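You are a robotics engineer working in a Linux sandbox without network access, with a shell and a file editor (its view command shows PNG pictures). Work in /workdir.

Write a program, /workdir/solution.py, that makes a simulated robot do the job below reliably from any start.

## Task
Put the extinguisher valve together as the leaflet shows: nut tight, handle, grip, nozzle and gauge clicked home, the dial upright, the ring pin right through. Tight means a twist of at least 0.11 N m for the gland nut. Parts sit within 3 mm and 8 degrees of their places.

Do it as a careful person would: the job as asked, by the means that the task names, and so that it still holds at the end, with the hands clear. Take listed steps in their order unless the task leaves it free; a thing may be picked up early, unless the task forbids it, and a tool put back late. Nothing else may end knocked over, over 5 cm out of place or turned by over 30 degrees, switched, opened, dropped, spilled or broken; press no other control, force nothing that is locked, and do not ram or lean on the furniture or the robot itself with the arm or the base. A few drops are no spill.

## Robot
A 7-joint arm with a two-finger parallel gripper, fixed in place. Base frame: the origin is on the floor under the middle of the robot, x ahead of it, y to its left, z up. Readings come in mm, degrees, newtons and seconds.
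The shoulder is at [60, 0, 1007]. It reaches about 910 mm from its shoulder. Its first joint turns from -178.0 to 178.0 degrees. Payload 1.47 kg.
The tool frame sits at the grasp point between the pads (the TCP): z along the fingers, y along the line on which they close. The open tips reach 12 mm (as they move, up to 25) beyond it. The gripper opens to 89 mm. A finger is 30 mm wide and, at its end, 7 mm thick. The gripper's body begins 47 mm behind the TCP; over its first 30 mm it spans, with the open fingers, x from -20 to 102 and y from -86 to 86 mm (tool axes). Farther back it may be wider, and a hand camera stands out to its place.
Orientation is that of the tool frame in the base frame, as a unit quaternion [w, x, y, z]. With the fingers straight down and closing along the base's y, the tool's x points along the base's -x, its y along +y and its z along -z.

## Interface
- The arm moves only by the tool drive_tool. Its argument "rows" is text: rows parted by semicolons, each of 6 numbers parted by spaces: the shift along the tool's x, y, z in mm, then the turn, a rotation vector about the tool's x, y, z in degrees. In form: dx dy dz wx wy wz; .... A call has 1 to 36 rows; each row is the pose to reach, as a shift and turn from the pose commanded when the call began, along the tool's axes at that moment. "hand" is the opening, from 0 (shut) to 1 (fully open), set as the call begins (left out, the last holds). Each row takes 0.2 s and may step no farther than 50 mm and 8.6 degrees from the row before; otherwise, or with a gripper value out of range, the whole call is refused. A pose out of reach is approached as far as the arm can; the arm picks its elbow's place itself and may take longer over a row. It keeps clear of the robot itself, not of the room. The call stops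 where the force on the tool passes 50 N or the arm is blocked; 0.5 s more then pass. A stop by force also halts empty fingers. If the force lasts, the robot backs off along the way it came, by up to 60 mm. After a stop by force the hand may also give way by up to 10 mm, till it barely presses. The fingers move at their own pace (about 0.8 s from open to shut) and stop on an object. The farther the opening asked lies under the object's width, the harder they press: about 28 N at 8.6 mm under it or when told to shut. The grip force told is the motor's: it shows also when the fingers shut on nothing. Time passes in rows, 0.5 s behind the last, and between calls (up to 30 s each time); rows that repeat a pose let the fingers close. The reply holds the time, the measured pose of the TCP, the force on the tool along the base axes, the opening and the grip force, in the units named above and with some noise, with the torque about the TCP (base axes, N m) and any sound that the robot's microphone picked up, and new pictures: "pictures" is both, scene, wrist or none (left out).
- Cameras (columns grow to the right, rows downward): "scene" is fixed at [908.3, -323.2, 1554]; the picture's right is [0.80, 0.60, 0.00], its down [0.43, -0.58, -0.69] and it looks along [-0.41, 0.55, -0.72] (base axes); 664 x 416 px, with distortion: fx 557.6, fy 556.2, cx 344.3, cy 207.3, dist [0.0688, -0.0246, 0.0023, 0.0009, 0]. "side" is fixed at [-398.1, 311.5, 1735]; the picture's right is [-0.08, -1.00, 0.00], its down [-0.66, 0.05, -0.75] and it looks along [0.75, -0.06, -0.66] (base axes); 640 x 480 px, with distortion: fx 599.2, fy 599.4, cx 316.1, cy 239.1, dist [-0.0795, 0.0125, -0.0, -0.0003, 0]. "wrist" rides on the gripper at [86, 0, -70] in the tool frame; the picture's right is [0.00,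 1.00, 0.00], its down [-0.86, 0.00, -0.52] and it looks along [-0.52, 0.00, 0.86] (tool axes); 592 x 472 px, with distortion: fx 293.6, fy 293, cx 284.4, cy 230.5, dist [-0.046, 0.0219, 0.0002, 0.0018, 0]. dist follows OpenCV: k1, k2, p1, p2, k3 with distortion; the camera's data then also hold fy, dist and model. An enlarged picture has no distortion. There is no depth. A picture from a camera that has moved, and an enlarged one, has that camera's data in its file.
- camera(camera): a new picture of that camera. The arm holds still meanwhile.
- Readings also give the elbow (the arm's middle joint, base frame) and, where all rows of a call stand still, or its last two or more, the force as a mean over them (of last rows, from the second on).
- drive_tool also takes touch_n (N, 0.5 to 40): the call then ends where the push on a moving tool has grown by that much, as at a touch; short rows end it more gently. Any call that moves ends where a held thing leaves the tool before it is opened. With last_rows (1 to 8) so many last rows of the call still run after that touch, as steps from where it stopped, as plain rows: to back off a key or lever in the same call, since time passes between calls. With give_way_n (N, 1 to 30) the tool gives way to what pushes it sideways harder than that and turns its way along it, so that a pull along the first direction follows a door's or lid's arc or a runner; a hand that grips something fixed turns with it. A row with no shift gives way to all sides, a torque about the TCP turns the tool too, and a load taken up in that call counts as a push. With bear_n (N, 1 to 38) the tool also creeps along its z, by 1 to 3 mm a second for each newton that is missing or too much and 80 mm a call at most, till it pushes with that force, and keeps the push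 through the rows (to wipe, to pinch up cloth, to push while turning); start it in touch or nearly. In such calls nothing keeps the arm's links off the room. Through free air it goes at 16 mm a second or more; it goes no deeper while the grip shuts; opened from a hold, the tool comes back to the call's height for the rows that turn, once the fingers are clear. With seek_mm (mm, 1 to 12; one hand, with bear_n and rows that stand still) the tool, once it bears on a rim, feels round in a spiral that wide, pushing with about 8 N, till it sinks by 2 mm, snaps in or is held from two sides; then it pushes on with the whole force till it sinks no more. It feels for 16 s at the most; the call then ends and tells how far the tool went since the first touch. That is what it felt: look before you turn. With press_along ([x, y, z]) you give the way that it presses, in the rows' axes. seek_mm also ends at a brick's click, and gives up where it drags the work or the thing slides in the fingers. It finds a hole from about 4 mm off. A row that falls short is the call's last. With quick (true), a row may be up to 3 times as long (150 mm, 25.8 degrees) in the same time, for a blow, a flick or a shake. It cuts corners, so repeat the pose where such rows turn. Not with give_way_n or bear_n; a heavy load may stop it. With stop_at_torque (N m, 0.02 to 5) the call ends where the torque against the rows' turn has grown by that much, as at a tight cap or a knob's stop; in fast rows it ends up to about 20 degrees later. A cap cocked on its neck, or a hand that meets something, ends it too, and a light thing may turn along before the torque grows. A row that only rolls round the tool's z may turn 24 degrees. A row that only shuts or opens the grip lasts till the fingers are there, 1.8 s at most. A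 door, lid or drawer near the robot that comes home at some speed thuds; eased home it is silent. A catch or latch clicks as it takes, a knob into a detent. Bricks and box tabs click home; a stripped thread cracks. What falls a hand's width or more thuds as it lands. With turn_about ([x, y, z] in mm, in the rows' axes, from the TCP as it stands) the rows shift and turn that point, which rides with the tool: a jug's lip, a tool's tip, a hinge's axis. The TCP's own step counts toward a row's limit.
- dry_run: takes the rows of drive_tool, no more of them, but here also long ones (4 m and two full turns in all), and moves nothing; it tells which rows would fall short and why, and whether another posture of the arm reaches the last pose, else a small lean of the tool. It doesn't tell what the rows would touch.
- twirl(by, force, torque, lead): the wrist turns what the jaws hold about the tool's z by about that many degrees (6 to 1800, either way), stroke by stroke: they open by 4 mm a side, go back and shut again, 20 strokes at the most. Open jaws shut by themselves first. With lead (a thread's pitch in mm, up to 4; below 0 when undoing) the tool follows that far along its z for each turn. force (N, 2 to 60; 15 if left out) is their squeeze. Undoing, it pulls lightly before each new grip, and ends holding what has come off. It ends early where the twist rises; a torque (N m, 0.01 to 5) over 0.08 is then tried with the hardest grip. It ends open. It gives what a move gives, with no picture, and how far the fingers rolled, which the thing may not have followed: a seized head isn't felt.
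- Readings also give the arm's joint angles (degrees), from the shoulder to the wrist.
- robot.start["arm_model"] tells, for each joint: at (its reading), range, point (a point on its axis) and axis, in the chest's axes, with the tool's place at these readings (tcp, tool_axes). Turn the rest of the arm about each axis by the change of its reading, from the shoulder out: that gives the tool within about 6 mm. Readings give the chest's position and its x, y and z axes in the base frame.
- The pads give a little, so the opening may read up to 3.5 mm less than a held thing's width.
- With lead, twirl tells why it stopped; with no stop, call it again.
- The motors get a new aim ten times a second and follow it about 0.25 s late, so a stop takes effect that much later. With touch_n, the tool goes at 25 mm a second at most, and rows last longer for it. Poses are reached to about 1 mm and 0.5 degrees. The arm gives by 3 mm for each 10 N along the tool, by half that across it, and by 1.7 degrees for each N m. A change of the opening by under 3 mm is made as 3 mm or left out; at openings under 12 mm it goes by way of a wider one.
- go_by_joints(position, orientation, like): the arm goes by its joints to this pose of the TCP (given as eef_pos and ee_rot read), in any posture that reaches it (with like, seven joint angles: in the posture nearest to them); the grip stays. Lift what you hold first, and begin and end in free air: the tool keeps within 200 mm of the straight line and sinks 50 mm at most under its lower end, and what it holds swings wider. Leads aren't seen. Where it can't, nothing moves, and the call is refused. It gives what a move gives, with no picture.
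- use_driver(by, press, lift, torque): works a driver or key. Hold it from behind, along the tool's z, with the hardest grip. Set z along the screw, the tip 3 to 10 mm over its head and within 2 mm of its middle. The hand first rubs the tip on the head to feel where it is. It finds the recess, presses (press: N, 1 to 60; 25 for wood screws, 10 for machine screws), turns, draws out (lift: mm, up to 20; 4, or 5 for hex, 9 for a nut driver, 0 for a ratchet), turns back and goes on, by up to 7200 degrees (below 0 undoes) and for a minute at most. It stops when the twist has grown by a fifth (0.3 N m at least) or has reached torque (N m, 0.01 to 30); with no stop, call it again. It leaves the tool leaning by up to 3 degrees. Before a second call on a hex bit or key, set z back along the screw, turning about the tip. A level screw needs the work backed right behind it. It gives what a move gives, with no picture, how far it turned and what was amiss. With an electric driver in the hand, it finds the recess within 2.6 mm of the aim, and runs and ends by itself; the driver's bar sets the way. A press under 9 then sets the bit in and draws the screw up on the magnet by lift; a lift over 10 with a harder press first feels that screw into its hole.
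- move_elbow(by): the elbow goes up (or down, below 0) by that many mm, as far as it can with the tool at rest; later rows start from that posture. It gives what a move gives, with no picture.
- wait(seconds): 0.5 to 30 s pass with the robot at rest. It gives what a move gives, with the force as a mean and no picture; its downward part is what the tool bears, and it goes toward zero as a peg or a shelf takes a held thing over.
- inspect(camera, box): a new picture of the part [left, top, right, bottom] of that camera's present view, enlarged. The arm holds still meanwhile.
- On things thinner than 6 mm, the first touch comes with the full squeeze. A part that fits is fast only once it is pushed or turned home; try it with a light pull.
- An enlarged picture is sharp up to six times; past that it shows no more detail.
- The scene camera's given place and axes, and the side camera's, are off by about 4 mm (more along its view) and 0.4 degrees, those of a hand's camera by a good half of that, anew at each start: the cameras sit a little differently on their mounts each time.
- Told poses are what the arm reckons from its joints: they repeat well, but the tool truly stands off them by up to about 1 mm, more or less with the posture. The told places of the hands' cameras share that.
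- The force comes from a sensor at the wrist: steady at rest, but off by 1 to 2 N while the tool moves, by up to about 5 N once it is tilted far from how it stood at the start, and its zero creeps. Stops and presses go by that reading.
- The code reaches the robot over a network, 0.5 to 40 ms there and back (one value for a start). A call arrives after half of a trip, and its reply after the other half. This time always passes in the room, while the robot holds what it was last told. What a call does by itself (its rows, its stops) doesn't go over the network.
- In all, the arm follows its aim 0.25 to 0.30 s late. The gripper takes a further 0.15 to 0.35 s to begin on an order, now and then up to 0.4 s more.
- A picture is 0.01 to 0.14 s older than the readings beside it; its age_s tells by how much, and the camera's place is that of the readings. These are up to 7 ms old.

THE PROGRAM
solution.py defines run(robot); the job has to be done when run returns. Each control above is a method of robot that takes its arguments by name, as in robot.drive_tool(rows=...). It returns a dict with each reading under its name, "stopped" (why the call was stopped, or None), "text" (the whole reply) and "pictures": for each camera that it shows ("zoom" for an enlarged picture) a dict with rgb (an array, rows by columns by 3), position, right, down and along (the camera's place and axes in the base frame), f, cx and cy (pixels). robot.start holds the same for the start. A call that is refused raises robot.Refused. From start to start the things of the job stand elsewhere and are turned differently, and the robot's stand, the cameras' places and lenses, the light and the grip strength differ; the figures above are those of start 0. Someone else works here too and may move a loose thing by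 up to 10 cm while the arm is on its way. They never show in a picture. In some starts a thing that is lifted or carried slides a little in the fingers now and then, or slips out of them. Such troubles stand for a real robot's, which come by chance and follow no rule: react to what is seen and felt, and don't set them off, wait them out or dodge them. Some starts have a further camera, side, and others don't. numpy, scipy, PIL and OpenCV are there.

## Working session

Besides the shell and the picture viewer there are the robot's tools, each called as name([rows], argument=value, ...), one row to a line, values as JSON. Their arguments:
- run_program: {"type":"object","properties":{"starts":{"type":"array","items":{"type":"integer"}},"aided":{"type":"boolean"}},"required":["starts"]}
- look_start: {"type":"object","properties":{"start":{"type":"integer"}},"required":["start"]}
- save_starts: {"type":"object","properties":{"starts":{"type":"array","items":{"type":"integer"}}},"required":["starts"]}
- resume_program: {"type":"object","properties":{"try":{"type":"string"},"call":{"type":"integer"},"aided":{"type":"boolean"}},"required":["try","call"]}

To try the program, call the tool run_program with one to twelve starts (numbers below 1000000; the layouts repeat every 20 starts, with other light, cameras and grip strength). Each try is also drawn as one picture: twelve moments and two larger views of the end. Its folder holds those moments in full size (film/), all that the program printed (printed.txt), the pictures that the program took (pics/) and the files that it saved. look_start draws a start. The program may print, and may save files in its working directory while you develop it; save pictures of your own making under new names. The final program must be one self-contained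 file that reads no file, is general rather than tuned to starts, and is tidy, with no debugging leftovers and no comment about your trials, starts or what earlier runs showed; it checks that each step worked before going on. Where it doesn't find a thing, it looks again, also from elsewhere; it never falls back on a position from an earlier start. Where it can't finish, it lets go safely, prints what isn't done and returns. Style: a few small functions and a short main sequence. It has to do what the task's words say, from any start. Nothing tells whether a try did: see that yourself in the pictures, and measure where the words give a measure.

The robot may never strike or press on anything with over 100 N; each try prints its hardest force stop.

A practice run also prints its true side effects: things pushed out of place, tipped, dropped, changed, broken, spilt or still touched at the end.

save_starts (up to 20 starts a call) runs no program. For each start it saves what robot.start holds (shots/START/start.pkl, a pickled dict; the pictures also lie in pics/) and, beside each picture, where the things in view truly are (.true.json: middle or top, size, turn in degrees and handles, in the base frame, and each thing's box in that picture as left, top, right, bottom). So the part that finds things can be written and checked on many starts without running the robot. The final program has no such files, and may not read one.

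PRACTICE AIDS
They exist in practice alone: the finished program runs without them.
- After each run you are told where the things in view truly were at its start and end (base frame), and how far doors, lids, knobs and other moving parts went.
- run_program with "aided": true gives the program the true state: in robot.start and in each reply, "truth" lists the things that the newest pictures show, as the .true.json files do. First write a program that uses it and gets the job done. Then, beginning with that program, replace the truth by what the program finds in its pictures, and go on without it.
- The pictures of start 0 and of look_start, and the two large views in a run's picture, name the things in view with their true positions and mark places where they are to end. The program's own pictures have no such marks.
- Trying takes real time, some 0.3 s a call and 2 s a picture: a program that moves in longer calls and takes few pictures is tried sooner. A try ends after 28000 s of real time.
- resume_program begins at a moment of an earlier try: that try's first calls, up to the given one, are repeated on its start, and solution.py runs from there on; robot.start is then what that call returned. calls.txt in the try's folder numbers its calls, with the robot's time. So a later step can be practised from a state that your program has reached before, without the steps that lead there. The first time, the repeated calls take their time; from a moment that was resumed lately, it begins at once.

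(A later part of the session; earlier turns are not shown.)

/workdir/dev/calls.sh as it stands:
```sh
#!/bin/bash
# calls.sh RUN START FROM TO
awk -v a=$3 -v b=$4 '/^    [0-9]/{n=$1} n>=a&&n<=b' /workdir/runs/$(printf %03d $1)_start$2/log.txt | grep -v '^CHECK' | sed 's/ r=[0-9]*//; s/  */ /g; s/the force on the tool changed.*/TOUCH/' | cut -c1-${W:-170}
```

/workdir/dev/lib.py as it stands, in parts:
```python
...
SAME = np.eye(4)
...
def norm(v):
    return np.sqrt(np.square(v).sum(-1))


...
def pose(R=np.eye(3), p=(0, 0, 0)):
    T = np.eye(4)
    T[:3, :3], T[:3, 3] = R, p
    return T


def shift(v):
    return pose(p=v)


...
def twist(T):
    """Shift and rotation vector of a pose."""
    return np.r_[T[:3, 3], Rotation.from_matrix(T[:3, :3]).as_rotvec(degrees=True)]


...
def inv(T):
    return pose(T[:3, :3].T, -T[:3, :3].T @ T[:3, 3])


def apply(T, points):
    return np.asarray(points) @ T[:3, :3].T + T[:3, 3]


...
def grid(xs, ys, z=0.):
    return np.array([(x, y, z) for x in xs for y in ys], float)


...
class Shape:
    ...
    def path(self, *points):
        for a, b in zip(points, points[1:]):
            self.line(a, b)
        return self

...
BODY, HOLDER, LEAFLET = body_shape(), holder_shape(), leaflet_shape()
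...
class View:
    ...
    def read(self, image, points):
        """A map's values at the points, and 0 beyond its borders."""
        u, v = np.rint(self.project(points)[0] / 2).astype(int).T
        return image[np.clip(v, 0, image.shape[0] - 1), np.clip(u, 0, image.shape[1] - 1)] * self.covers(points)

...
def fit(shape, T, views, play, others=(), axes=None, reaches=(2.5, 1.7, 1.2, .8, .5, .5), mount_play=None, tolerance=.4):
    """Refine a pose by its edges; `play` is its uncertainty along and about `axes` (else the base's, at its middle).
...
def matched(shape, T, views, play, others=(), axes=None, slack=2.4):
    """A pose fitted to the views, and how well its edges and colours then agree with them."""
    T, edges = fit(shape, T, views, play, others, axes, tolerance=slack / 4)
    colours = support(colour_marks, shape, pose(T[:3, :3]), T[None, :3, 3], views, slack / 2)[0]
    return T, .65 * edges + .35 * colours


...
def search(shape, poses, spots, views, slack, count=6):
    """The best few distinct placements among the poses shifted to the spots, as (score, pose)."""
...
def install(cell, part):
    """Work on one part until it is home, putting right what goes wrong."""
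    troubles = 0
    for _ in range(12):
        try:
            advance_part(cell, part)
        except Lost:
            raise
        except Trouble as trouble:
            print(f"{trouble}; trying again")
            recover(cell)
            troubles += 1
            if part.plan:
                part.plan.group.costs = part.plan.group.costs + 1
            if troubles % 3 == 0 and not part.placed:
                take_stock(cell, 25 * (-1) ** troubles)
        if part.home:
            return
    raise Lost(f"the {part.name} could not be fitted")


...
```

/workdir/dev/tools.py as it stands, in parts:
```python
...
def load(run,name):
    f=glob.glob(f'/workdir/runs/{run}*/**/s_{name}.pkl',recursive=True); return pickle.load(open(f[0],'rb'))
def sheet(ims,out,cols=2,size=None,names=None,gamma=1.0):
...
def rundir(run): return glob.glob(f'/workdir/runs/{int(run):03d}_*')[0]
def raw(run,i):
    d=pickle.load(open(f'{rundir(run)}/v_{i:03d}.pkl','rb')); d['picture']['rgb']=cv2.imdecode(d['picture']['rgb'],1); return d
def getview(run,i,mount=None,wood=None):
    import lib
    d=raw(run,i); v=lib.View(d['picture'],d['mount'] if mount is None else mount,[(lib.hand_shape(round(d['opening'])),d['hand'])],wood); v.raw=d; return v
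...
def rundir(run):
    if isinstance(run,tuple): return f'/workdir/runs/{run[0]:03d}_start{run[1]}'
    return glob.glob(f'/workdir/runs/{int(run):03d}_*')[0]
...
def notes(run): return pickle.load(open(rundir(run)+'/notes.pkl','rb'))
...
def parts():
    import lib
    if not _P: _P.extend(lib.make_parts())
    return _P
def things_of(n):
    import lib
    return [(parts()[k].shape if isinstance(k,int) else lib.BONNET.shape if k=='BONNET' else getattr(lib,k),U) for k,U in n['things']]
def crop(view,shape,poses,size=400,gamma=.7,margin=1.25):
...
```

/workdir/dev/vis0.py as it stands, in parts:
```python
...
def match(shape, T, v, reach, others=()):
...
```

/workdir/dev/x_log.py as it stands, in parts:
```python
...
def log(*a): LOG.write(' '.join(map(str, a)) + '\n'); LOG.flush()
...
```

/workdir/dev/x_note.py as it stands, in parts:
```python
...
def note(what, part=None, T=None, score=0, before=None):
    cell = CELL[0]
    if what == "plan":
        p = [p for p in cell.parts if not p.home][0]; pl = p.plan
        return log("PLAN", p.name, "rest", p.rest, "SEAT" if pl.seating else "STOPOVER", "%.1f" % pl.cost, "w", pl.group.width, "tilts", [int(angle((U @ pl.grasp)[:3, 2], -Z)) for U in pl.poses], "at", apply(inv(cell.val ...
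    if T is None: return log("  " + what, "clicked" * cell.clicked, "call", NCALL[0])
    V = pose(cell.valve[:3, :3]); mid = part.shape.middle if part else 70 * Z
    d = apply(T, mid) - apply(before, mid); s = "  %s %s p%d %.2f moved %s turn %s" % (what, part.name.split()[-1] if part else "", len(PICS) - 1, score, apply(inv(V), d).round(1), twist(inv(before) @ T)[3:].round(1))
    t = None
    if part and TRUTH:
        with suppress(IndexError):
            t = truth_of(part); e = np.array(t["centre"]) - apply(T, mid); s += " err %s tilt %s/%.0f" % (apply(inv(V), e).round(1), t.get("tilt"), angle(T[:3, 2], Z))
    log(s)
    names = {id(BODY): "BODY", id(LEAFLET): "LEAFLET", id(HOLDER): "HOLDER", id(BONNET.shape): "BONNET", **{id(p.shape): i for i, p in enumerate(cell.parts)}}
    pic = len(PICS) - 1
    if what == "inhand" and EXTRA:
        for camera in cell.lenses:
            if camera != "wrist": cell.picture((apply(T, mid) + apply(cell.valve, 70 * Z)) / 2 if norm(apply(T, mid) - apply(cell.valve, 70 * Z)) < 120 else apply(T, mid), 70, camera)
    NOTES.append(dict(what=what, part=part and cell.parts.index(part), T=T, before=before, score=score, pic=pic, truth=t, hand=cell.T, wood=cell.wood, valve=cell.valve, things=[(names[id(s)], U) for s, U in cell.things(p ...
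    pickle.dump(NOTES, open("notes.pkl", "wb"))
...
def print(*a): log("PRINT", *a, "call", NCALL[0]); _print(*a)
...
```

```bash
cd /workdir; cat > dev/odd.py <<'E'
"""odd.py RUN [START..]: the unusual lines of a run's logs"""
import sys,re,glob
run=int(sys.argv[1])
for d in sorted(glob.glob('/workdir/runs/%03d_start*'%run),key=lambda d:int(d.split('start')[1])):
    if sys.argv[2:] and d.split('start')[1] not in sys.argv[2:]: continue
    print('==',d.split('/')[-1]); last=None; seen={}
    for l in open(d+'/log.txt'):
        l=re.sub(r' +',' ',l.rstrip()) if not re.match(r'    \d',l) else ('HEARD '+re.sub(r' +',' ',l.strip())[:20]+' '+' '.join(re.findall('pop|thud|crack|knock|bang',l)) if re.search('pop|thud|crack|knock|bang',l) else '')
        l=l.replace('[ ','[').replace(' ]',']').strip()
        show=l.startswith(('PRINT','END','CRASH','REFUSED','HEARD','tips')) or 'Error' in l
        m=re.match(r'(pregrasp|inhand|final) (\w+) p\d+ ([\d.]+) moved \[(.*?)\] turn \[(.*?)\](?: err \[(.*?)\] tilt (\d+)/(\d+))?',l)
        if m:
            v=[[abs(float(x)) for x in (g or '0').split()] for g in m.groups()[3:6]]
            show=float(m[3])<.55 or max(v[0])>1.8 or max(v[1])>3.5 or max(v[2])>2.3 or (m[7] and abs(int(m[7])-int(m[8]))>3.5)
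        if l.startswith('left'): show=float(l.split()[1])>3; l+=' '+last
        if l.startswith('PLAN'): last=l.split(' rest')[0].split()[-1]; show='STOPOVER' in l and last!='handle' or float(re.search(r'(SEAT|STOPOVER) ([\d.]+)',l)[2])>7
        key=re.sub(r'[-\d. ]','',l)
        if show:
            seen[key]=seen.get(key,0)+1
            if seen[key]<=2: print(' ',l.replace('; trying again','')[:150])
E
python3 dev/odd.py 24
```

```text
== 024_start0
  pregrasp handle p50 0.19 moved [0. 0.1 -0.] turn [-0. 0. 0.1] err [0.6 61.6 1.4] tilt 0/0
  PRINT the handle is no longer where it was call 180
  left 9.5 call 207 handle
  pregrasp grip p61 0.88 moved [-0.5 0.5 0.] turn [0. 0. -0.1] err [1.5 -0.4 0.6] tilt 0/4
  inhand grip p62 0.86 moved [0.2 0.1 0.4] turn [0. -0. -0.1] err [0.3 0.1 0.5] tilt 4/0
  left 6.4 call 248 grip
  REFUSED 278 go_by_joints was refused: it found no way there; nothing moved from q [23.9 42.5 -12.9 39.3 -5.1 90.5 54.8] {'position': array([594.31, 26
  PRINT go_by_joints was refused: it found no way there; nothing moved call 278
  pregrasp pin p75 0.87 moved [-0.1 0.7 -0.] turn [0. 0. 0.] err [-0.7 -1.1 1.1] tilt 8/0
  REFUSED 308 go_by_joints was refused: it found no way there; nothing moved from q [23.3 42.1 -12.7 39.3 -3.6 90.9 55.5] {'position': array([595.24, 26
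  PRINT go_by_joints was refused: it found no way there; nothing moved call 308
  inhand pin p76 0.93 moved [0.1 -0.2 -0.] turn [0.2 0.1 0.] err [-0.7 0.2 1.8] tilt 6/0
  pregrasp pin p95 0.81 moved [0. -0.1 0.] turn [0. 0. 0.] err [-0.6 -0.3 1.9] tilt 8/3
  inhand pin p96 0.73 moved [0. -0.1 -0.5] turn [0.5 0. -0.] err [0.3 -2.9 0.6] tilt 90/89
  left 8.5 call 371 pin
  left 6.8 call 410 gauge
  pregrasp nozzle p111 0.50 moved [-0.1 0.1 -0.] turn [0. 0. 0.] err [0.3 -0.2 0.8] tilt 0/0
  left 7.6 call 456 nozzle
  tips at 4.8 call 482
  final nozzle p116 0.80 moved [0. 1.6 -2.1] turn [-1.1 -2.7 0.] err [1. 0.2 0.9] tilt 96/93
  tips at 1.9 clicked call 515
  PRINT the nozzle is not in its place call 517
  final nozzle p118 0.82 moved [0.2 1.4 -2.1] turn [-1.2 -3. 0.] err [1.5 -0.3 0.9] tilt 96/93
  tips at 1.2 clicked call 533
  PRINT the nozzle is not in its place call 535
  END calls 546 real 693 s cpu 66 s rss 215 home 11111111
== 024_start2
  pregrasp nut p36 0.00 moved [-0. -0. 0.] turn [0. -0. -0.] err [89.2 13.3 0.9] tilt 0/1
  PRINT the gland nut is no longer where it was call 116
  inhand handle p68 0.33 moved [-0.1 -0. -0.] turn [0. 0. 0.] err [-9.1 -0.8 -50.3] tilt 30/0
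  left 51.4 call 242 handle
  left 44.6 call 245 handle
  inhand handle p71 0.31 moved [-0.1 -0. -0.] turn [0. 0. 0.] err [-19.2 0.4 -38.4] tilt 16/0
  PRINT the handle did not go in call 261
  inhand pin p93 0.19 moved [0. 0. -0.1] turn [0.1 0. 0.] err [0.4 -5. -0.3] tilt 90/90
  left 37.3 call 376 pin
  left 8.6 call 458 nozzle
  tips at 3.3 call 471
  final nozzle p113 0.47 moved [0.2 -0.3 -0.6] turn [0.2 0.2 0.] err [-0.5 1.6 -1.9] tilt 97/90
  END calls 492 real 716 s cpu 73 s rss 215 home 11111111
== 024_start3
  PLAN spring rest 1 STOPOVER 13.1 w 14 tilts [0, 0] at [90. 4. 7.] call 47
  final spring p31 0.59 moved [-0.3 -0. 4.1] turn [0.4 -0. 0.] err [-0.8 0.4 -4.5] tilt 0/0
  tips at -0.1 call 105
  PRINT the spring is not in its place call 107
  left 10.2 call 133 stem
  PLAN handle rest 1 STOPOVER 10.9 w 45.7 tilts [19, 20] at [-159. 81. 19.] call 193
  left 10.2 call 259 handle
  final handle p68 0.69 moved [0.4 -1.4 2.5] turn [-2.1 0.5 0.3] err [-1.4 0.7 -1.9] tilt 0/2
  tips at 1.6 clicked call 284
  PRINT the handle is not in its place call 286
  final handle p70 0.71 moved [0.4 -1.2 2.7] turn [-2.1 0.5 0.1] err [-1.4 0.5 -2.1] tilt 0/2
  tips at 1.3 clicked call 299
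  PRINT the handle is not in its place call 301
  PRINT Stopped: the handle could not be fitted. Not done: handle, grip, ring pin, gauge, nozzle. call 425
  END calls 426 real 595 s cpu 70 s rss 209 home 11100000
== 024_start5
  left 9.1 call 191 handle
  pregrasp grip p58 0.85 moved [-0. 0.6 0.] turn [-0. 0. 0.1] err [0.5 -0.6 2.4] tilt 0/0
  pregrasp pin p66 0.99 moved [0. -0.5 0.] turn [-0. 0. 0.] err [-0.2 -0.2 2.6] tilt 4/4
  inhand pin p67 0.91 moved [-0. -0. -0.3] turn [0.3 -0. 0.] err [0.2 -3.1 0.8] tilt 90/90
  left 8.1 call 308 gauge
  tips at 2.5 call 326
  left 6.3 call 373 nozzle
  END calls 396 real 554 s cpu 52 s rss 208 home 11111111
== 024_start13
  pregrasp stem p28 0.34 moved [-0.2 -0.1 0.] turn [0. 0. 0.] err [-0.8 2.1 -1.3] tilt 0/0
  PRINT the stem is no longer where it was call 83
  inhand nut p40 0.49 moved [-0.1 0. -0.] turn [-0. 0.1 -0.] err [-0.1 -1.3 -1.4] tilt 0/0
  left 13.3 call 389 handle
  final handle p146 0.61 moved [0.3 -1.3 3.2] turn [-1.5 0.3 0.2] err [-2. 2.2 -3.4] tilt 0/2
  tips at -0.2 clicked call 413
  PRINT the handle is not in its place call 415
  final handle p148 0.60 moved [0.8 -1. 2.7] turn [-1.7 0.6 0.2] err [-2.6 1.9 -2.9] tilt 0/2
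  tips at 0.0 clicked call 426
  PRINT the handle is not in its place call 428
  pregrasp pin p169 0.53 moved [-0.3 1.1 0.] turn [-0. -0. 0.] err [-0.9 0.9 0.2] tilt 4/0
  inhand pin p170 0.45 moved [0.1 -0. -0.3] turn [0.3 0. -0.] err [1.1 -0.7 -0.7] tilt 90/90
  PRINT no hold on the gauge was found call 570
  PRINT no hold on the gauge was found call 578
  PLAN gauge rest 1 STOPOVER 21.1 w 30 tilts [28, 30] at [285. 39. 13.] call 619
  REFUSED 630 go_by_joints was refused: it found no way there; nothing moved from q [7.8 45.9 3.2 55.5 -23.2 58.1 -132.5] {'position': array([421.86, 38
  PRINT go_by_joints was refused: it found no way there; nothing moved call 630
  PLAN gauge rest 1 STOPOVER 21.1 w 30 tilts [27, 30] at [285. 41. 13.] call 650
  pregrasp gauge p213 0.85 moved [-0.5 0.5 0.1] turn [0. 0. -0.] err [0. 1. 0.5] tilt 0/4
  left 5.3 call 731 gauge
  tips at -0.2 call 751
  PLAN nozzle rest 0 STOPOVER 12.8 w 55.2 tilts [15, 4] at [286. -5. 6.] call 780
  pregrasp nozzle p227 0.53 moved [0.9 1.6 -0.2] turn [1. -0. 0.1] err [-1. 1.3 -1.3] tilt 86/86
  left 5.2 call 826 nozzle
  END calls 846 real 1372 s cpu 422 s rss 215 home 11111111
== 024_start18
  pregrasp nut p36 0.05 moved [0. -0. 0.] turn [0. -0. -0.] err [77.7 15.6 1.5] tilt 0/1
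  PRINT the gland nut is no longer where it was call 110
  PRINT the handle slipped out of the fingers call 199
  PLAN handle rest 1 STOPOVER 16.1 w 45.7 tilts [20, 69] at [-96. 93. 17.] call 230
  REFUSED 240 go_by_joints was refused: it found no way there; nothing moved from q [-13.3 18.8 2.8 92.5 -5. 89.1 -26.6] {'position': array([550.58, -56
  PRINT go_by_joints was refused: it found no way there; nothing moved call 240
  PLAN handle rest 1 STOPOVER 10.4 w 45.7 tilts [20, 20] at [-96. 93. 16.] call 256
  PRINT the handle slipped out of the fingers call 292
  PRINT the hand was held up on its way call 334
  left 9.7 call 413 handle
  tips at 0.2 call 470
  PRINT the grip did not click call 474
  tips at 0.1 call 479
  PRINT the grip did not click call 483
  PRINT Stopped: the grip could not be fitted. Not done: grip, ring pin, gauge, nozzle. call 576
  END calls 577 real 737 s cpu 128 s rss 227 home 11110000
```

```bash
cd /workdir; cat > dev/slides.py <<'E'
"""slides.py RUN: changes of the held part's true place in the tool frame"""
from tools import *
from lib import *
for d in sorted(glob.glob('/workdir/runs/%03d_start*'%int(sys.argv[1]))):
    if not os.path.exists(d+'/held.pkl'): continue
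    H=pickle.load(open(d+'/held.pkl','rb')); ref=None
    for i,(n,name,T,c,tilt,yaw,w) in enumerate(H):
        p=apply(inv(T),c)
        if i==0 or H[i-1][1]!=name or n-H[i-1][0]>4: ref=p; continue
        if norm(p-ref)>2.2:
            print(d[-8:],n,name,'slid',(p-ref).round(1),'gravity',(-T[2,:3]).round(1),'at',p.round(0),'tilt',H[i-1][4],tilt,'w',H[i-1][6],w,'moved %.0f'%norm((T-H[i-1][2])[:3,3])); ref=p
E
dev/py dev/slides.py 24 | cut -c1-170 | head -70
```

```text
4_start0 219 handle slid [-1.  -0.1 -3.3] gravity [0.3 0.  1. ] at [-31.   0.  27.] tilt 2 0 w 37.4 37.4 moved 4
4_start0 457 nozzle slid [ 2.8  1.8 -2.7] gravity [0.6 0.5 0.6] at [ 5.  2. 23.] tilt 90 93 w 20.5 18.4 moved 8
_start13 267 handle slid [1.8 0.  1.3] gravity [0.7 0.  0.7] at [ -5. -34.  30.] tilt 58 0 w 46.0 46.0 moved 142
_start13 503 grip slid [-0.4  2.3  0.6] gravity [0. 0. 1.] at [42.  2. 28.] tilt 0 3 w 28.1 28.1 moved 282
_start13 662 gauge slid [ 0.5  2.2 -0.2] gravity [-0.5  0.   0.9] at [-18.   1.  14.] tilt 90 88 w 29.7 29.7 moved 507
_start13 693 gauge slid [1.7 1.3 1.2] gravity [0.5 0.  0.9] at [ 1.  0. 24.] tilt 90 1 w 29.9 29.9 moved 29
_start13 740 gauge slid [-1.4  0.3 -2.2] gravity [-0.7  0.7  0.2] at [ 3. -0. 17.] tilt 89 89 w 29.7 29.7 moved 2
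_start18 199 handle slid [ 44.    0.1 118.4] gravity [0.3 0.  0.9] at [ 70.  43. 172.] tilt 90 90 w 35.1 0.0 moved 126
_start18 292 handle slid [-152.2   23.8   44.2] gravity [-0.8 -0.   0.6] at [-160.  -11.   69.] tilt 90 90 w 45.9 0.0 moved 125
_start18 334 handle slid [140.3   3.8  76.5] gravity [0.6 0.  0.8] at [150.  38. 112.] tilt 91 90 w 45.9 30.8 moved 122
_start18 335 handle slid [-25.3   0.4 -33.7] gravity [0.6 0.  0.8] at [125.  39.  78.] tilt 90 90 w 30.8 0.0 moved 42
_start18 377 handle slid [2.1 0.3 1.9] gravity [ 0.3 -0.   0.9] at [ 2. 35. 35.] tilt 90 87 w 45.9 45.9 moved 177
4_start2 236 handle slid [ 6.7 -0.8 49.9] gravity [-0.  0.  1.] at [42. -1. 71.] tilt 0 30 w 37.5 38.1 moved 164
4_start2 242 handle slid [ 3.9  0.3 -3.3] gravity [ 0. -0.  1.] at [46. -1. 68.] tilt 30 27 w 38.1 37.5 moved 3
4_start2 243 handle slid [ 6.   0.2 -6.6] gravity [ 0. -0.  1.] at [52. -1. 61.] tilt 27 19 w 37.5 37.5 moved 11
4_start2 246 handle slid [ 4.3  1.1 -7.3] gravity [-0.  0.  1.] at [57.  1. 54.] tilt 19 9 w 37.5 37.5 moved 14
4_start2 249 handle slid [-2.6 -0.2  4.7] gravity [ 0. -0.  1.] at [54.  0. 59.] tilt 9 16 w 37.5 37.5 moved 18
4_start2 255 handle slid [-2.5  0.7  3.5] gravity [0. 0. 1.] at [51.  1. 62.] tilt 18 20 w 37.5 37.5 moved 3
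4_start2 256 handle slid [-4.4 -0.7  2.5] gravity [-0.  0.  1.] at [47.  0. 65.] tilt 20 24 w 37.5 37.5 moved 9
4_start2 258 handle slid [ 7.1 -1.  -9.2] gravity [-0. -0.  1.] at [54. -1. 56.] tilt 24 13 w 37.5 37.5 moved 11
4_start2 261 handle slid [-0.1  1.7  2.9] gravity [-0. -0.  1.] at [54.  1. 58.] tilt 12 14 w 37.5 37.5 moved 21
4_start2 264 handle slid [  7.8   0.1 -12.1] gravity [ 0. -0.  1.] at [62.  1. 46.] tilt 14 2 w 37.5 37.5 moved 124
4_start2 368 ring pin slid [ 0.9  0.4 -2.1] gravity [-0. -1. -0.] at [-5. -0. 40.] tilt 52 90 w 4.0 4.0 moved 69
4_start2 459 nozzle slid [-4.3  1.6 -5.5] gravity [-0.3 -0.   0.9] at [ 1.  0. 20.] tilt 89 100 w 21.1 19.5 moved 14
4_start3 134 stem slid [ 1.8  0.3 -1.5] gravity [-0.  0.  1.] at [ 0.  0. 28.] tilt 1 4 w 8.0 8.0 moved 11
4_start3 234 handle slid [ 1.8  1.5 -0.1] gravity [ 0.6 -0.   0.8] at [ -8. -33.  25.] tilt 0 0 w 46.0 46.0 moved 2
4_start5 316 gauge slid [-1.2 -0.5 -3. ] gravity [-0.4  0.9  0.3] at [10. -0. 17.] tilt 90 90 w 29.6 29.6 moved 2
```

```bash
cd /workdir; W=130 dev/calls.sh 24 2 229 239; W=130 dev/calls.sh 24 18 193 200;  W=130 dev/calls.sh 24 18 286 292; W=130 dev/calls.sh 24 18 326 336; W=130 dev/calls.sh 24 18 370 380
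```

```text
 229 [picture 67]
 pregrasp handle p67 0.80 moved [ 0.1 0.1 -0. ] turn [0. 0. 0.3] err [-0.4 1.9 -0.5] tilt 0/0
 230 [drive] t=453.2 [-156.5 33.9 77.1] w 45.9 F [-0.1 -0.6 0.1] | [-181. 60. 26.] 0/-90.0 
 231 [drive] t=454.2 [-155.8 34.9 77.2] w 45.9 F [-0.4 -0.1 0.3] | [-181. 60. 26.] 0/-90.0 
 232 [drive] t=456.9 [-156.3 34.4 47.4] w 45.9 F [-0.1 -0.3 0.1] | [-181. 60. 26.] 0/-90.0 
 233 [drive] t=458.6 [-156.2 34.4 47.6] w 37.5 F [-0.3 -0.4 0.2] | [-182. 59. 26.] 0/-89.0 
 234 [drive] t=459.8 [-155.9 34.7 73.1] w 37.5 F [-0.2 -0.5 -0.5] | [-182. 59. 51.] 0/-90.0 tool [35.7 -0.2 21.5] 
 235 [drive] t=461.0 [-156.1 34.5 152.5] w 37.5 F [-0.1 -0.2 -0.3] | [-182. 59. 131.] 0/-90.0 tool [35.7 0.1 20.9] 
 236 [go_by] t=463.0 [ 1.8 0.6 178.8] w 38.1 F [-2.3 -0.9 0.1] | [-41. -0. 107.] 30/-43.0 tool [42.4 -1. 71.4] 
 237 [drive] t=463.9 [ 1.8 -0.4 178.5] w 38.1 F [-2.3 1.2 -0. ] | [-41. -1. 107.] 30/-43.0 tool [43.5 -0.9 70.8] 
 238 [picture 68]
 inhand handle p68 0.33 moved [-0.1 -0. -0. ] turn [0. 0. 0.] err [ -9.1 -0.8 -50.3] tilt 30/0
 239 [picture 69]
 193 [drive] t=402.3 [-140. 92.3 93.3] w 54.3 F [-0.2 -1. 0.4] | [-101. 75. 19.] 90/104.0 
 194 [picture 61]
 pregrasp handle p61 0.80 moved [ 0.4 -0. 0. ] turn [0. 0.1 0. ] err [0.1 0. 0.5] tilt 90/90
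 195 [drive] t=403.6 [-138.6 87. 79. ] w 54.3 F [-0.2 -1. 0.5] | [-101. 75. 19.] 90/104.0 
 196 [drive] t=406.3 [-135.6 77.4 50.8] w 54.3 F [-0.1 -1.3 0.5] | [-101. 75. 19.] 90/104.0 
 197 [drive] t=408.2 [-135.6 77.5 51. ] w 45.9 F [-0.2 -1.1 0.5] | [-100. 75. 19.] 90/104.0 
 198 [drive] t=409.4 [-135.5 77.2 75.8] w 35.1 F [-0.4 -1.2 0.4] | [-96. 93. 17.] 90/106.0 tool [25.9 42.8 53.1] stopped in row 3:
 199 [drive] t=411.0 [-135.3 76.7 202.1] w 0.0 F [-0.2 -0.9 0.6] | [-96. 93. 17.] 90/106.0 tool [ 69.8 42.9 171.6] 
PRINT the handle slipped out of the fingers; trying again call 199
 200 [go_by] t=413.9 [-337. -135. 266.8] w 0.0 F [-0. -1. 0.7] | [-96. 93. 17.] 90/106.0 
 286 [drive] t=562.2 [-86.7 113.4 65.5] w 54.8 F [-1.4 1.9 -2.5] | [-140. 79. 19.] 90/0.0 
 287 [picture 88]
 pregrasp handle p88 0.82 moved [ 0.1 1. -0. ] turn [-0. -0.3 -0. ] err [ 0.8 -0.6 0.5] tilt 90/90
 288 [drive] t=563.2 [-98.9 113.8 57.3] w 54.8 F [-1.4 1.8 -2.8] | [-140. 79. 19.] 90/0.0 
 289 [drive] t=566.0 [-123.7 114.4 40. ] w 54.8 F [-1.3 2.1 -2.8] | [-140. 79. 19.] 90/0.0 
 290 [drive] t=568.1 [-123.6 114.4 40. ] w 45.9 F [-1.4 2. -2.7] | [-141. 79. 19.] 90/0.0 
 291 [drive] t=569.2 [-124.4 113.9 64.8] w 45.9 F [-1.5 1.8 -3.3] | [-141. 79. 44.] 90/0.0 tool [ -7.9 -34.5 25.2] 
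 292 [drive] t=571.0 [-123.4 114.6 189.9] w 0.0 F [-1.6 1.9 -2.3] | [-88. 104. 19.] 90/-7.0 tool [-160.1 -10.6 69.5] stopped in ro
PRINT the handle slipped out of the fingers; trying again call 292
 326 [go_by] t=627.4 [-46.4 132.1 130.8] w 54.8 F [-1. 1.6 -1.8] | [-88. 104. 19.] 90/-7.0 
 327 [drive] t=629.6 [-45.8 132.7 89.6] w 54.8 F [-0.9 2. -1.6] | [-88. 104. 19.] 90/-7.0 
 328 [picture 103]
 pregrasp handle p103 0.75 moved [-0.1 0.5 -0. ] turn [ 0. -0.1 0. ] err [ 0.8 -0.1 0.5] tilt 90/90
 329 [drive] t=630.9 [-54.8 134.7 77.7] w 54.8 F [-1. 2. -1.6] | [-88. 104. 19.] 90/-7.0 
 330 [drive] t=631.8 [-54.3 133.5 77. ] w 54.8 F [-1. 1.7 -1.6] | [-88. 104. 19.] 90/-7.0 
 331 [drive] t=634.6 [-72.1 135.7 52.1] w 54.8 F [-0.8 1.7 -1.2] | [-88. 104. 19.] 90/-7.0 
 332 [drive] t=636.2 [-72.2 135.8 52.6] w 45.9 F [-0.9 1.7 -1.3] | [-89. 103. 19.] 90/-8.0 
 333 [drive] t=637.4 [-72.1 135.7 78.1] w 45.9 F [-1.1 1.9 -1.9] | [-89. 103. 44.] 91/-8.0 tool [ 9.7 34.5 35.3] 
 334 [drive] t=638.8 [-72.4 135.9 199.6] w 30.8 F [-0.9 1.3 -0.9] | [-23. 91. 21.] 90/9.0 tool [149.9 38.2 111.8] stopped in row 5
PRINT the hand was held up on its way; trying again call 334
 335 [go_by] t=639.7 [-72.1 135.6 157.6] w 0.0 F [-1.1 2.1 -1.5] | [-23. 91. 21.] 90/9.0 tool [124.7 38.6 78.1] 
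 336 [go_by] t=644.1 [-336.4 -134.7 267. ] w 0.0 F [-0.4 -1.4 0.8] | [-23. 91. 21.] 90/9.0 
 370 [go_by] t=700.0 [ -2.3 131.4 132.3] w 54.8 F [-0.6 0.7 -0.5] | [-23. 91. 21.] 90/9.0 
 371 [drive] t=702.3 [ -2. 132.1 92.6] w 54.8 F [-0.7 0.8 -0.3] | [-23. 91. 21.] 90/9.0 
 372 [picture 118]
 pregrasp handle p118 0.88 moved [-0.7 0.2 0.1] turn [ 0. -0.1 -0. ] err [ 1.1 -0.5 1.4] tilt 90/90
 373 [drive] t=703.5 [ -7.6 130.6 78.8] w 54.8 F [-0.6 0.7 -0.5] | [-23. 91. 21.] 90/9.0 
 374 [drive] t=706.3 [-18. 128.3 50.7] w 54.8 F [-0.7 0.6 -0.5] | [-23. 91. 21.] 90/9.0 
 375 [drive] t=708.4 [-18. 128.3 50.9] w 45.9 F [-0.5 0.5 -0.3] | [-23. 91. 21.] 90/9.0 
 376 [drive] t=709.5 [-17.1 128.2 75.7] w 45.9 F [-0.7 0.6 -0.9] | [-23. 91. 46.] 90/9.0 tool [ 0.3 34.9 32.9] 
 377 [drive] t=712.1 [-18.4 129.3 252.2] w 45.9 F [-0.9 0.7 -0.9] | [-23. 92. 220.] 87/9.0 tool [ 2.4 35.2 34.8] 
 378 [go_by] t=713.7 [-109. 103.6 196.8] w 45.9 F [-0. -2.3 0.6] | [-98. 57. 184.] 47/-7.0 tool [ 1.9 34.9 34.9] 
 379 [go_by] t=715.2 [-212.8 133.6 237.4] w 45.9 F [ 0.8 -2.6 -0.1] | [-180. 99. 228.] 4/0.0 tool [ 2.5 34.9 34.6] 
 380 [drive] t=723.6 [-213.4 134.2 61.2] w 45.9 F [ 0.6 -2.7 0.1] | [-180. 100. 52.] 4/0.0 tool [ 2.6 34.4 35.2] 
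```

```bash
cd /workdir; cat > dev/t17.py <<'E'
"""fixed cameras: calibrate and show the in-hand pictures"""
from tools import *
from lib import *
import re
def calib(run):
    N=notes(run); V=N[0]['valve']; M={}
    for cam,k in re.findall(r'CALIB (\w+) (\d+)',open(rundir(run)+'/log.txt').read()):
        v=getview(run,int(k),SAME,N[0]['wood'])
        f=search(BODY,[pose(V[:3,:3])],V[:3,3]+grid(*[range(-30,31,2)]*2),[v],2,1)
        if not f: print(cam,'not seen'); continue
        v.T=V@inv(f[0][1])@v.T
        T,s=fit(BODY,V,[v],[0]*6,mount_play=(5,5,10,.3,.3,.5),reaches=(3,2.5,2,1.5,1.2,.8,.6,.5))
        M[cam]=inv(v.told)@v.T; print(run,cam,'%.2f %.2f'%(f[0][0],s),twist(M[cam]).round(1))
    return M
if __name__=='__main__':
    run=(int(sys.argv[1]),int(sys.argv[2])); M=calib(run); ims=[]; names=[]
    for n in notes(run):
        if n['what']!='inhand': continue
        for j in range(3):
            d=raw(run,n['pic']+j); v=getview(run,n['pic']+j,M.get(d['camera']),n['wood'])
            ims.append(crop(v,parts()[n['part']].shape,[n['T']],260,margin=1.5)); names.append('%d %s'%(n['pic']+j,d['camera']))
    sheet(ims[:30],'v/a.png',6,None,names)
E
dev/py dev/t17.py 24 5
```

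```text
(24, 5) scene 0.86 0.76 [-6.   1.1 -0.4  0.  -0.   0. ]
(24, 5) side 0.83 0.78 [ 3.1 -2.3 -0.8 -0.  -0.  -0. ]
```

View /workdir/v/a.png

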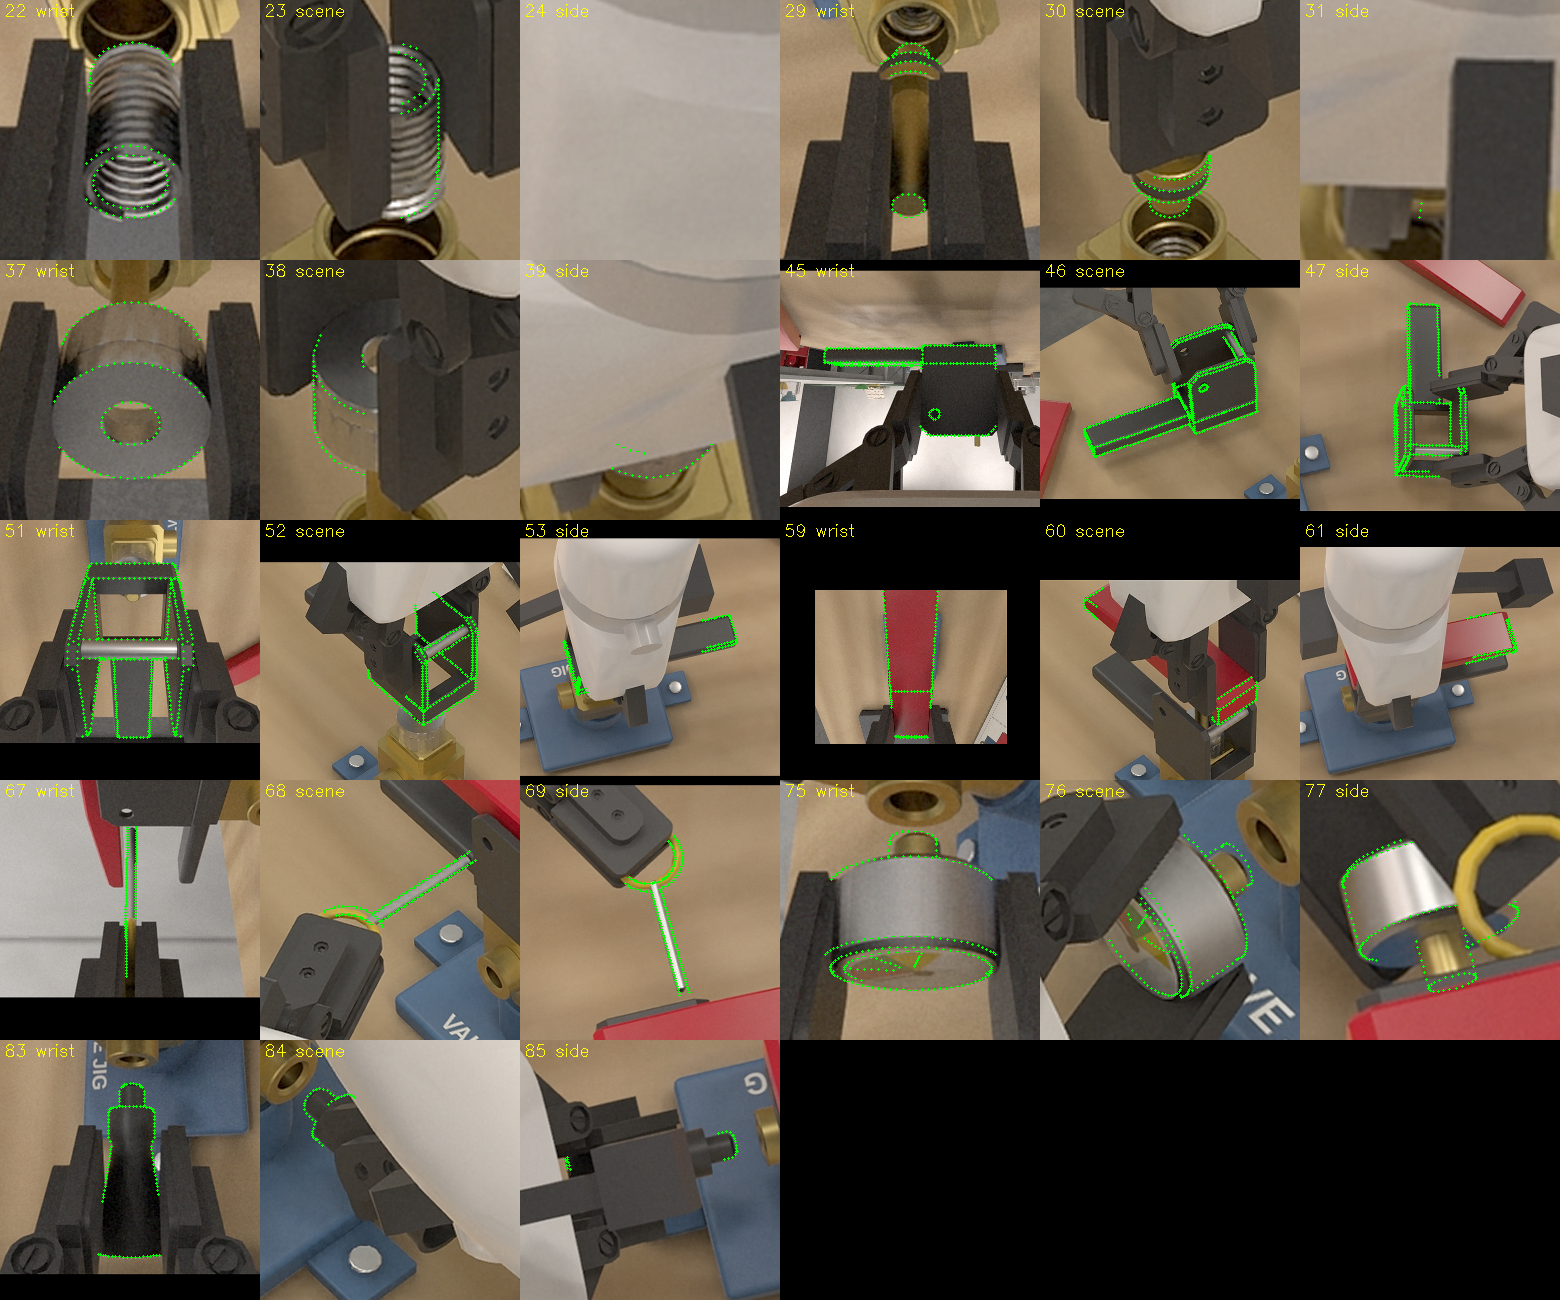

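```bash
cd /workdir; cat > dev/t18.py <<'E'
from t17 import *
import io,contextlib
for start in map(int,sys.argv[2:]):
    run=(int(sys.argv[1]),start)
    with contextlib.redirect_stdout(io.StringIO()): M=calib(run)
    N=notes(run); V=N[0]['valve']
    F=[n for n in N if n['what']=='final' and n['part']<4]; off=np.mean([np.array(n['truth']['centre'])-apply(n['before'],parts()[n['part']].shape.middle) for n in F],0)
    print(run,'valve offset',(V[:3,:3].T@off).round(1),list(M))
    for i,n in enumerate(N):
        if n['what']!='inhand' or i+1==len(N) or N[i+1]['what']!='host': continue
        shape=parts()[n['part']].shape; seen=N[i+1]['T']; things=things_of(n)
        views=[getview(run,n['pic']+j,M.get(raw(run,n['pic']+j)['camera']),n['wood']) for j in range(3)]
        for v in views[1:]: v.T=seen@inv(V)@v.T
        pads=n['hand']@shift(15*Z); o='%-7s'%parts()[n['part']].name.split()[-1]
        def err(T): return (V[:3,:3].T@(n['truth']['centre']-off-apply(V@inv(seen)@T,shape.middle))).round(1)
        o+=' w %.2f %s'%(n['score'],err(n['T']))
        for vs in (views[:2],views):
            T,s=matched(shape,n['before'],vs,(2.5,.5,2.5,.7,2,.7),things,pads)
            o+=' | %.2f %s d%s'%(s,err(T),twist(inv(pads)@T@inv(n['before'])@pads)[[0,1,2,4]].round(1))
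        print(o.replace('[ ','[').replace('  ',' ').replace('  ',' '),[round(float(fit(shape,T,[v],[0]*6,things,reaches=(.6,),tolerance=.6)[1]),1) for v in views])
E
dev/py dev/t18.py 24 0 2 5 13
```

```text
(24, 0) valve offset [ 0.3 -0.1  0.3] ['scene', 'side']
spring w 0.64 [-0.3 -0.8 -0.1] | 0.63 [-0.3 -1.2 -0.5] d[0.6 -0.1 -0.4 -0.2] | 0.63 [-0.2 -1. -0.4] d[0.4 -0.1 -0.3 -0.4] [1.0, 0.3, 0.9]
stem w 0.70 [-0.3 0. -0.5] | 0.68 [-0.3 -0.1 -0.7] d[0.4 0.1 0.1 0.1] | 0.69 [-0.3 -0.3 -0.6] d[0.4 0.3 0.2 0. ] [1.0, 0.0, 1.0]
nut  w 0.91 [0. -0. 0.4] | 0.90 [0. -0.2 0.2] d[0.1 -0. 0.3 0.2] | 0.77 [0. -0.2 0.3] d[0. 0. 0.3 -0. ] [1.0, 1.0, 1.0]
handle w 0.75 [0. 0. 0.2] | 0.72 [0.3 -0.1 0. ] d[-0.3 -0.1 0.6 -0.1] | 0.78 [-0.1 -0.1 -0.3] d[-0.1 -0.1 0.2 -0.1] [0.6, 0.8, 0.8]
grip w 0.86 [-0. 0.3 0.2] | 0.83 [-0.3 0.2 -0. ] d[-0.5 0.2 -0.4 0.2] | 0.83 [-0.4 0.3 0.2] d[-0.6 0.2 -0.4 -0.1] [0.8, 0.8, 0.8]
pin  w 0.73 [-0.1 -2.9 0.2] | 0.74 [-0.6 -1.7 0.4] d[-0.1 0.6 -1.2 1.4] | 0.67 [-0.7 -1.9 0.3] d[-0.1 0.6 -1.1 1.6] [1.0, 0.9, 0.9]
gauge w 0.96 [0.4 -0.4 0.4] | 0.80 [0.5 0. 0.5] d[1. -0.1 0.1 0.2] | 0.74 [0.4 -0. 0.5] d[1. -0.1 0.1 0.1] [1.0, 0.9, 0.3]
nozzle w 0.91 [0.6 -0.1 -0.5] | 0.90 [1. 0.1 -0.6] d[0.4 0.3 0.9 -0.8] | 0.92 [0.4 -0.1 -0.2] d[0.9 0.3 0.8 0.1] [1.0, 0.2, 1.0]
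(24, 2) valve offset [-0.5  1.8 -0.1] ['side']
spring w 0.61 [0.4 -0.4 0.8] | 0.55 [0.6 -0.1 1.2] d[-0.3 -0.1 0.4 0.2] | 0.57 [0.4 0.2 1. ] d[-0.4 0.2 0.2 -0.4] [0.9, 0.5, 0.9]
stem w 0.92 [0.3 -0.2 -0.6] | 0.58 [0.3 -0.1 -0.4] d[0.1 -0. 0.8 -0.6] | 0.66 [0.3 -0.2 -0.5] d[0.1 -0.1 0.7 -0.6] [1.0, 0.5, 1.0]
nut  w 0.99 [-0.5 -0.6 0.5] | 0.75 [-0.4 0.6 1.8] d[-1.3 -0.3 1.3 -0.5] | 0.74 [-0.3 -0. 1.1] d[-0.7 -0.4 0.6 -0.4] [1.0, 0.5, 0.9]
handle w 0.33 [-8.6 -2.4 -50.3] | 0.35 [-9. -2.4 -49.5] d[-0.4 -0. 0.8 -0.1] | 0.38 [-8.8 -2.5 -50.1] d[-0.2 0. 0.4 0.2] [0.4, 0.4, 0.3]
handle w 0.31 [-18.9 -1.2 -38.3] | 0.37 [-18.3 -1. -38.5] d[0.7 -0.1 -0.2 -0. ] | 0.38 [-18.3 -1.1 -38.6] d[0.6 -0.1 -0.2 -0. ] [0.3, 0.4, 0.3]
handle w 0.70 [-0.7 -0.5 -0.6] | 0.56 [0.2 -0.5 0.7] d[-1.3 0. 0.9 0.5] | 0.64 [0.3 -0.1 1.5] d[-1.4 0.3 2.2 -0.2] [0.5, 0.4, 0.7]
grip w 0.91 [-0.7 -0.7 -0.6] | 0.64 [-0.6 -0.6 -0.4] d[-0.4 0.2 0.1 0.1] | 0.68 [-0.1 -0.6 0.4] d[-0.9 0.2 0.8 0.2] [0.9, 0.4, 0.6]
pin  w 0.19 [0.8 -7. -1. ] | 0.40 [1.9 -6. -0.6] d[1.1 -0.2 -0.7 0.5] | 0.35 [1.4 -6. -0.9] d[0.7 -0.1 -0.8 0.2] [0.3, 0.6, 0.7]
gauge w 0.84 [0.6 -0.9 1. ] | 0.57 [0.5 -0.7 0.8] d[-0.6 0. -1.4 -0.2] | 0.60 [0.2 -0.4 0.4] d[-0.2 0. -1.8 -0.1] [0.9, 0.4, 0.9]
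nozzle w 0.56 [-0.2 -1.7 0.2] | 0.56 [0.2 -1.3 0.4] d[1.1 -0.4 0.9 0.3] | 0.65 [-0.1 -0.8 0.8] d[0.8 -0.8 1.2 -0.2] [0.6, 0.6, 0.8]
(24, 5) valve offset [-0.5 -0.6  0.8] ['scene', 'side']
spring w 0.78 [1.2 0.6 -0.3] | 0.70 [0.6 0.7 0.4] d[-0.6 0.1 0.9 -0.4] | 0.80 [0.6 0.7 0.4] d[-0.6 0.1 0.9 -0.4] [1.0, 1.0, 0.0]
stem w 0.85 [0.6 0.1 -0.5] | 0.77 [0.7 0.1 -0.5] d[-0.4 0. 0.1 -1. ] | 0.71 [0.7 0.1 -0.5] d[-0.4 0. 0.1 -1. ] [1.0, 1.0, 0.1]
nut  w 0.66 [0.7 0.8 1. ] | 0.63 [0.7 0.3 0.4] d[0.4 0.1 -0.7 -0.7] | 0.70 [0.7 0.3 0.5] d[0.4 0.2 -0.7 -0.7] [1.0, 0.8, 0.8]
handle w 0.82 [0.2 0.9 1.4] | 0.77 [0.5 0.9 0.9] d[-0.6 -0. -0.8 1.2] | 0.71 [-0.3 1. 0.5] d[0.3 0.1 -1. 0.7] [0.8, 0.7, 0.8]
grip w 0.89 [0.7 0. 1. ] | 0.87 [0.9 -0. 1.1] d[-0.1 0.1 -1.1 -0.4] | 0.76 [1. -0. 0.9] d[-0. 0.1 -1.1 -0.1] [0.9, 0.9, 0.7]
pin  w 0.91 [0.7 -2.2 0.3] | 0.85 [0.5 -0.7 0.3] d[-0.8 0.2 -1.3 0.4] | 0.77 [0.5 -1. 0.3] d[-0.4 0.2 -1.1 0. ] [0.9, 1.0, 0.8]
gauge w 0.68 [0.8 0.7 -0.7] | 0.70 [0.5 1. -0.7] d[-0.1 0.2 -0.3 0.7] | 0.70 [0.6 0.7 -0.3] d[-0.2 0.4 -0.1 0.2] [0.9, 0.8, 0.8]
nozzle w 0.92 [0.4 0.4 0.7] | 0.89 [0.3 0.2 0.6] d[-0.5 0.4 -0.4 0.1] | 0.92 [-0. 0.1 0.5] d[-0.7 0.4 -0.7 0.7] [0.9, 0.8, 1.0]
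(24, 13) valve offset [-1.5  0.9 -0.4] ['scene', 'side']
spring w 0.63 [0.1 0.8 1.8] | 0.57 [0.5 1.1 2.3] d[-0.2 -0.3 0.7 -0.4] | 0.57 [0.5 1.1 2.3] d[-0.2 -0.3 0.7 -0.4] [0.9, 0.2, 0.0]
stem w 0.61 [-0. -0.3 -0.1] | 0.64 [0.4 -0.2 -0.4] d[-0.2 -0.4 -0.2 -0.2] | 0.66 [0.3 -0.1 -0.6] d[-0.2 -0.3 -0.4 -0.2] [0.6, 0.9, 0.9]
nut  w 0.49 [0.2 -1.8 -1.1] | 0.59 [0.8 0.1 0.5] d[-1.9 -0.6 1.7 0.2] | 0.55 [0.7 0.1 0.4] d[-1.9 -0.5 1.6 0.2] [0.9, 0.8, 0.9]
handle w 0.74 [1.6 -0.6 -1. ] | 0.75 [1.6 -0.1 1.1] d[0.4 -0.2 2.1 -0.3] | 0.68 [1.5 0.1 1.1] d[0.3 -0.4 2. -0.3] [0.7, 0.8, 0.5]
grip w 0.80 [0.1 -0.4 1.3] | 0.83 [1. -0.4 1. ] d[1.3 -0.1 -0.5 -0.4] | 0.73 [1.1 -0.3 0.9] d[1.4 -0.3 -0.3 -0.1] [0.8, 0.8, 0.5]
pin  w 0.45 [2. -1.4 -0.4] | 0.84 [0.8 -0.5 0.1] d[-1.6 -0.7 -1.3 1.3] | 0.91 [0.8 -0.7 0.2] d[-1.9 -0.7 -1.2 1.7] [0.9, 1.0, 1.0]
gauge w 0.74 [-0.2 -0.7 0.5] | 0.72 [-0.7 0.3 -0.1] d[0. -0.2 -1.7 -0.6] | 0.71 [-0.1 0. 0.4] d[-0.6 -0.2 -1.3 -1. ] [0.8, 0.8, 0.9]
nozzle w 0.88 [1.6 0.6 -0.7] | 0.60 [1.9 0.6 -0.6] d[-0.1 -0.1 1.5 -0.4] | 0.58 [2.3 0.5 -0.5] d[-0.3 -0.1 1.8 -0.2] [1.0, 0.0, 0.5]
```

```bash
cd /workdir; grep CALIB runs/024_start2/log.txt; W=125 dev/calls.sh 24 2 360 380; dev/py - <<'E'
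from t17 import *
run=(24,2); M=calib(run); N=notes(run)
n=[n for n in N if n['what']=='inhand' and n['part']==5][0]; ims=[getview(run,17).rgb]
v=getview(run,n['pic']-1,None,n['wood']); m=[m for m in N if m['what']=='pregrasp' and m['part']==5][0]; ims.append(crop(v,parts()[5].shape,[m['T']],400,margin=1.2))
for j in (0,2):
    d=raw(run,n['pic']+j); v=getview(run,n['pic']+j,M.get(d['camera']),n['wood']); ims.append(crop(v,parts()[5].shape,[n['T']],400,margin=1.5))
sheet(ims,'v/a.png',4,(400,400))
E
```

```text
CALIB scene 17
CALIB side 18
 360 [drive] t=697.4 [127.8 85.4 126. ] w 12.7 F [-0.1 0.2 1. ] | [146. 76. 40.] 4/-62.0 
 361 [picture 92]
 pregrasp pin p92 0.90 moved [ 0.3 1. -0. ] turn [-0. 0. -0.4] err [-0.2 0.7 2. ] tilt 4/4
 362 [drive] t=698.7 [132.1 84.3 111.8] w 12.7 F [-0.1 0.3 0.8] | [146. 76. 40.] 4/-62.0 
 363 [drive] t=701.4 [140.1 80.3 83.1] w 12.7 F [-0. 0.1 0.9] | [146. 76. 40.] 4/-62.0 
 364 [drive] t=702.8 [140.1 80.4 83.2] w 4.0 F [-0.1 0.2 0.9] | [146. 76. 40.] 4/-63.0 
 365 [drive] t=703.9 [139.9 80.7 107.8] w 4.0 F [-0.1 0.1 0.8] | [145. 77. 65.] 4/-63.0 tool [-6.4 -0.6 42.3] 
 366 [drive] t=706.4 [120.9 55.3 342. ] w 4.0 F [0.1 0.3 1. ] | [126. 51. 299.] 4/-63.0 tool [-6.3 0.1 42.6] 
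 367 [go_by] t=708.4 [ -8.4 -45.4 282.3] w 4.0 F [ 0.1 -0.1 0.7] | [-36. -29. 252.] 52/-135.0 tool [-6. 0.1 43. ] 
 368 [go_by] t=710.3 [ -6.1 -107. 313.6] w 4.0 F [-0. -0. 0.7] | [-11. -67. 313.] 90/135.0 tool [-5.5 -0.2 40.1] 
 369 [drive] t=718.6 [ -5.1 -106.8 119. ] w 4.0 F [ 0.4 -0.2 0.7] | [-11. -67. 118.] 90/135.0 tool [-5. -0.3 40.1] 
 370 [drive] t=719.5 [ -5.3 -106.8 119.1] w 4.0 F [ 0.3 -0.2 0.8] | [-11. -67. 118.] 90/135.0 tool [-5.2 -0.4 40.1] 
 371 [picture 93]
 inhand pin p93 0.19 moved [ 0. 0. -0.1] turn [0.1 0. 0. ] err [ 0.4 -5. -0.3] tilt 90/90
 372 [picture 94]
 373 [picture 95]
 host p95 0.00 moved [-0.1 -0.2 -0.8] turn [-0. 0. -0.]
 374 [drive] t=720.7 [ -5.2 -106.7 117.8] w 4.0 F [ 0.5 -0.4 0.7] | [-11. -67. 117.] 90/135.0 tool [-5.1 -0.1 40. ] 
 375 [drive] t=721.7 [ -6.5 -107.5 118.7] w 4.0 F [ 0.4 -0.3 0.5] | [-12. -68. 118.] 90/135.0 tool [-5.3 -0.3 39.9] 
 376 [drive] t=723.6 [ -7.1 -93.5 118.7] w 4.0 F [ 0.3 -0.7 0.9] | [-12. -53. 118.] 90/135.0 tool [-5.8 -0.2 39.9] stopped in
 left 37.3 call 376
 377 [drive] t=734.0 [ -8.6 -49.3 121. ] w 4.0 F [-0.5 -5.6 1.8] | [-13. -10. 120.] 89/134.0 tool [-4.8 -0.2 39.8] stopped in
 378 [drive] t=735.0 [ -8.6 -49.3 121. ] w 4.0 F [ 0.4 -0.4 0.4] | [-13. -10. 120.] 89/134.0 tool [-4.8 -0.2 39.8] 
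 left -6.9 call 378
 379 [drive] t=736.1 [ -8.6 -49.3 121. ] w 12.7 F [ 0.4 -0.1 0.6] | [-12. -9. 119.] 92/134.0 
 380 [drive] t=737.5 [ 1.1 -88.3 121.3] w 12.7 F [ 0.1 -0.1 0.7] | [-12. -9. 119.] 92/134.0 
scene not seen
(24, 2) side 0.84 0.80 [-2.5 -3.1  1.2 -0.  -0.   0. ]
```

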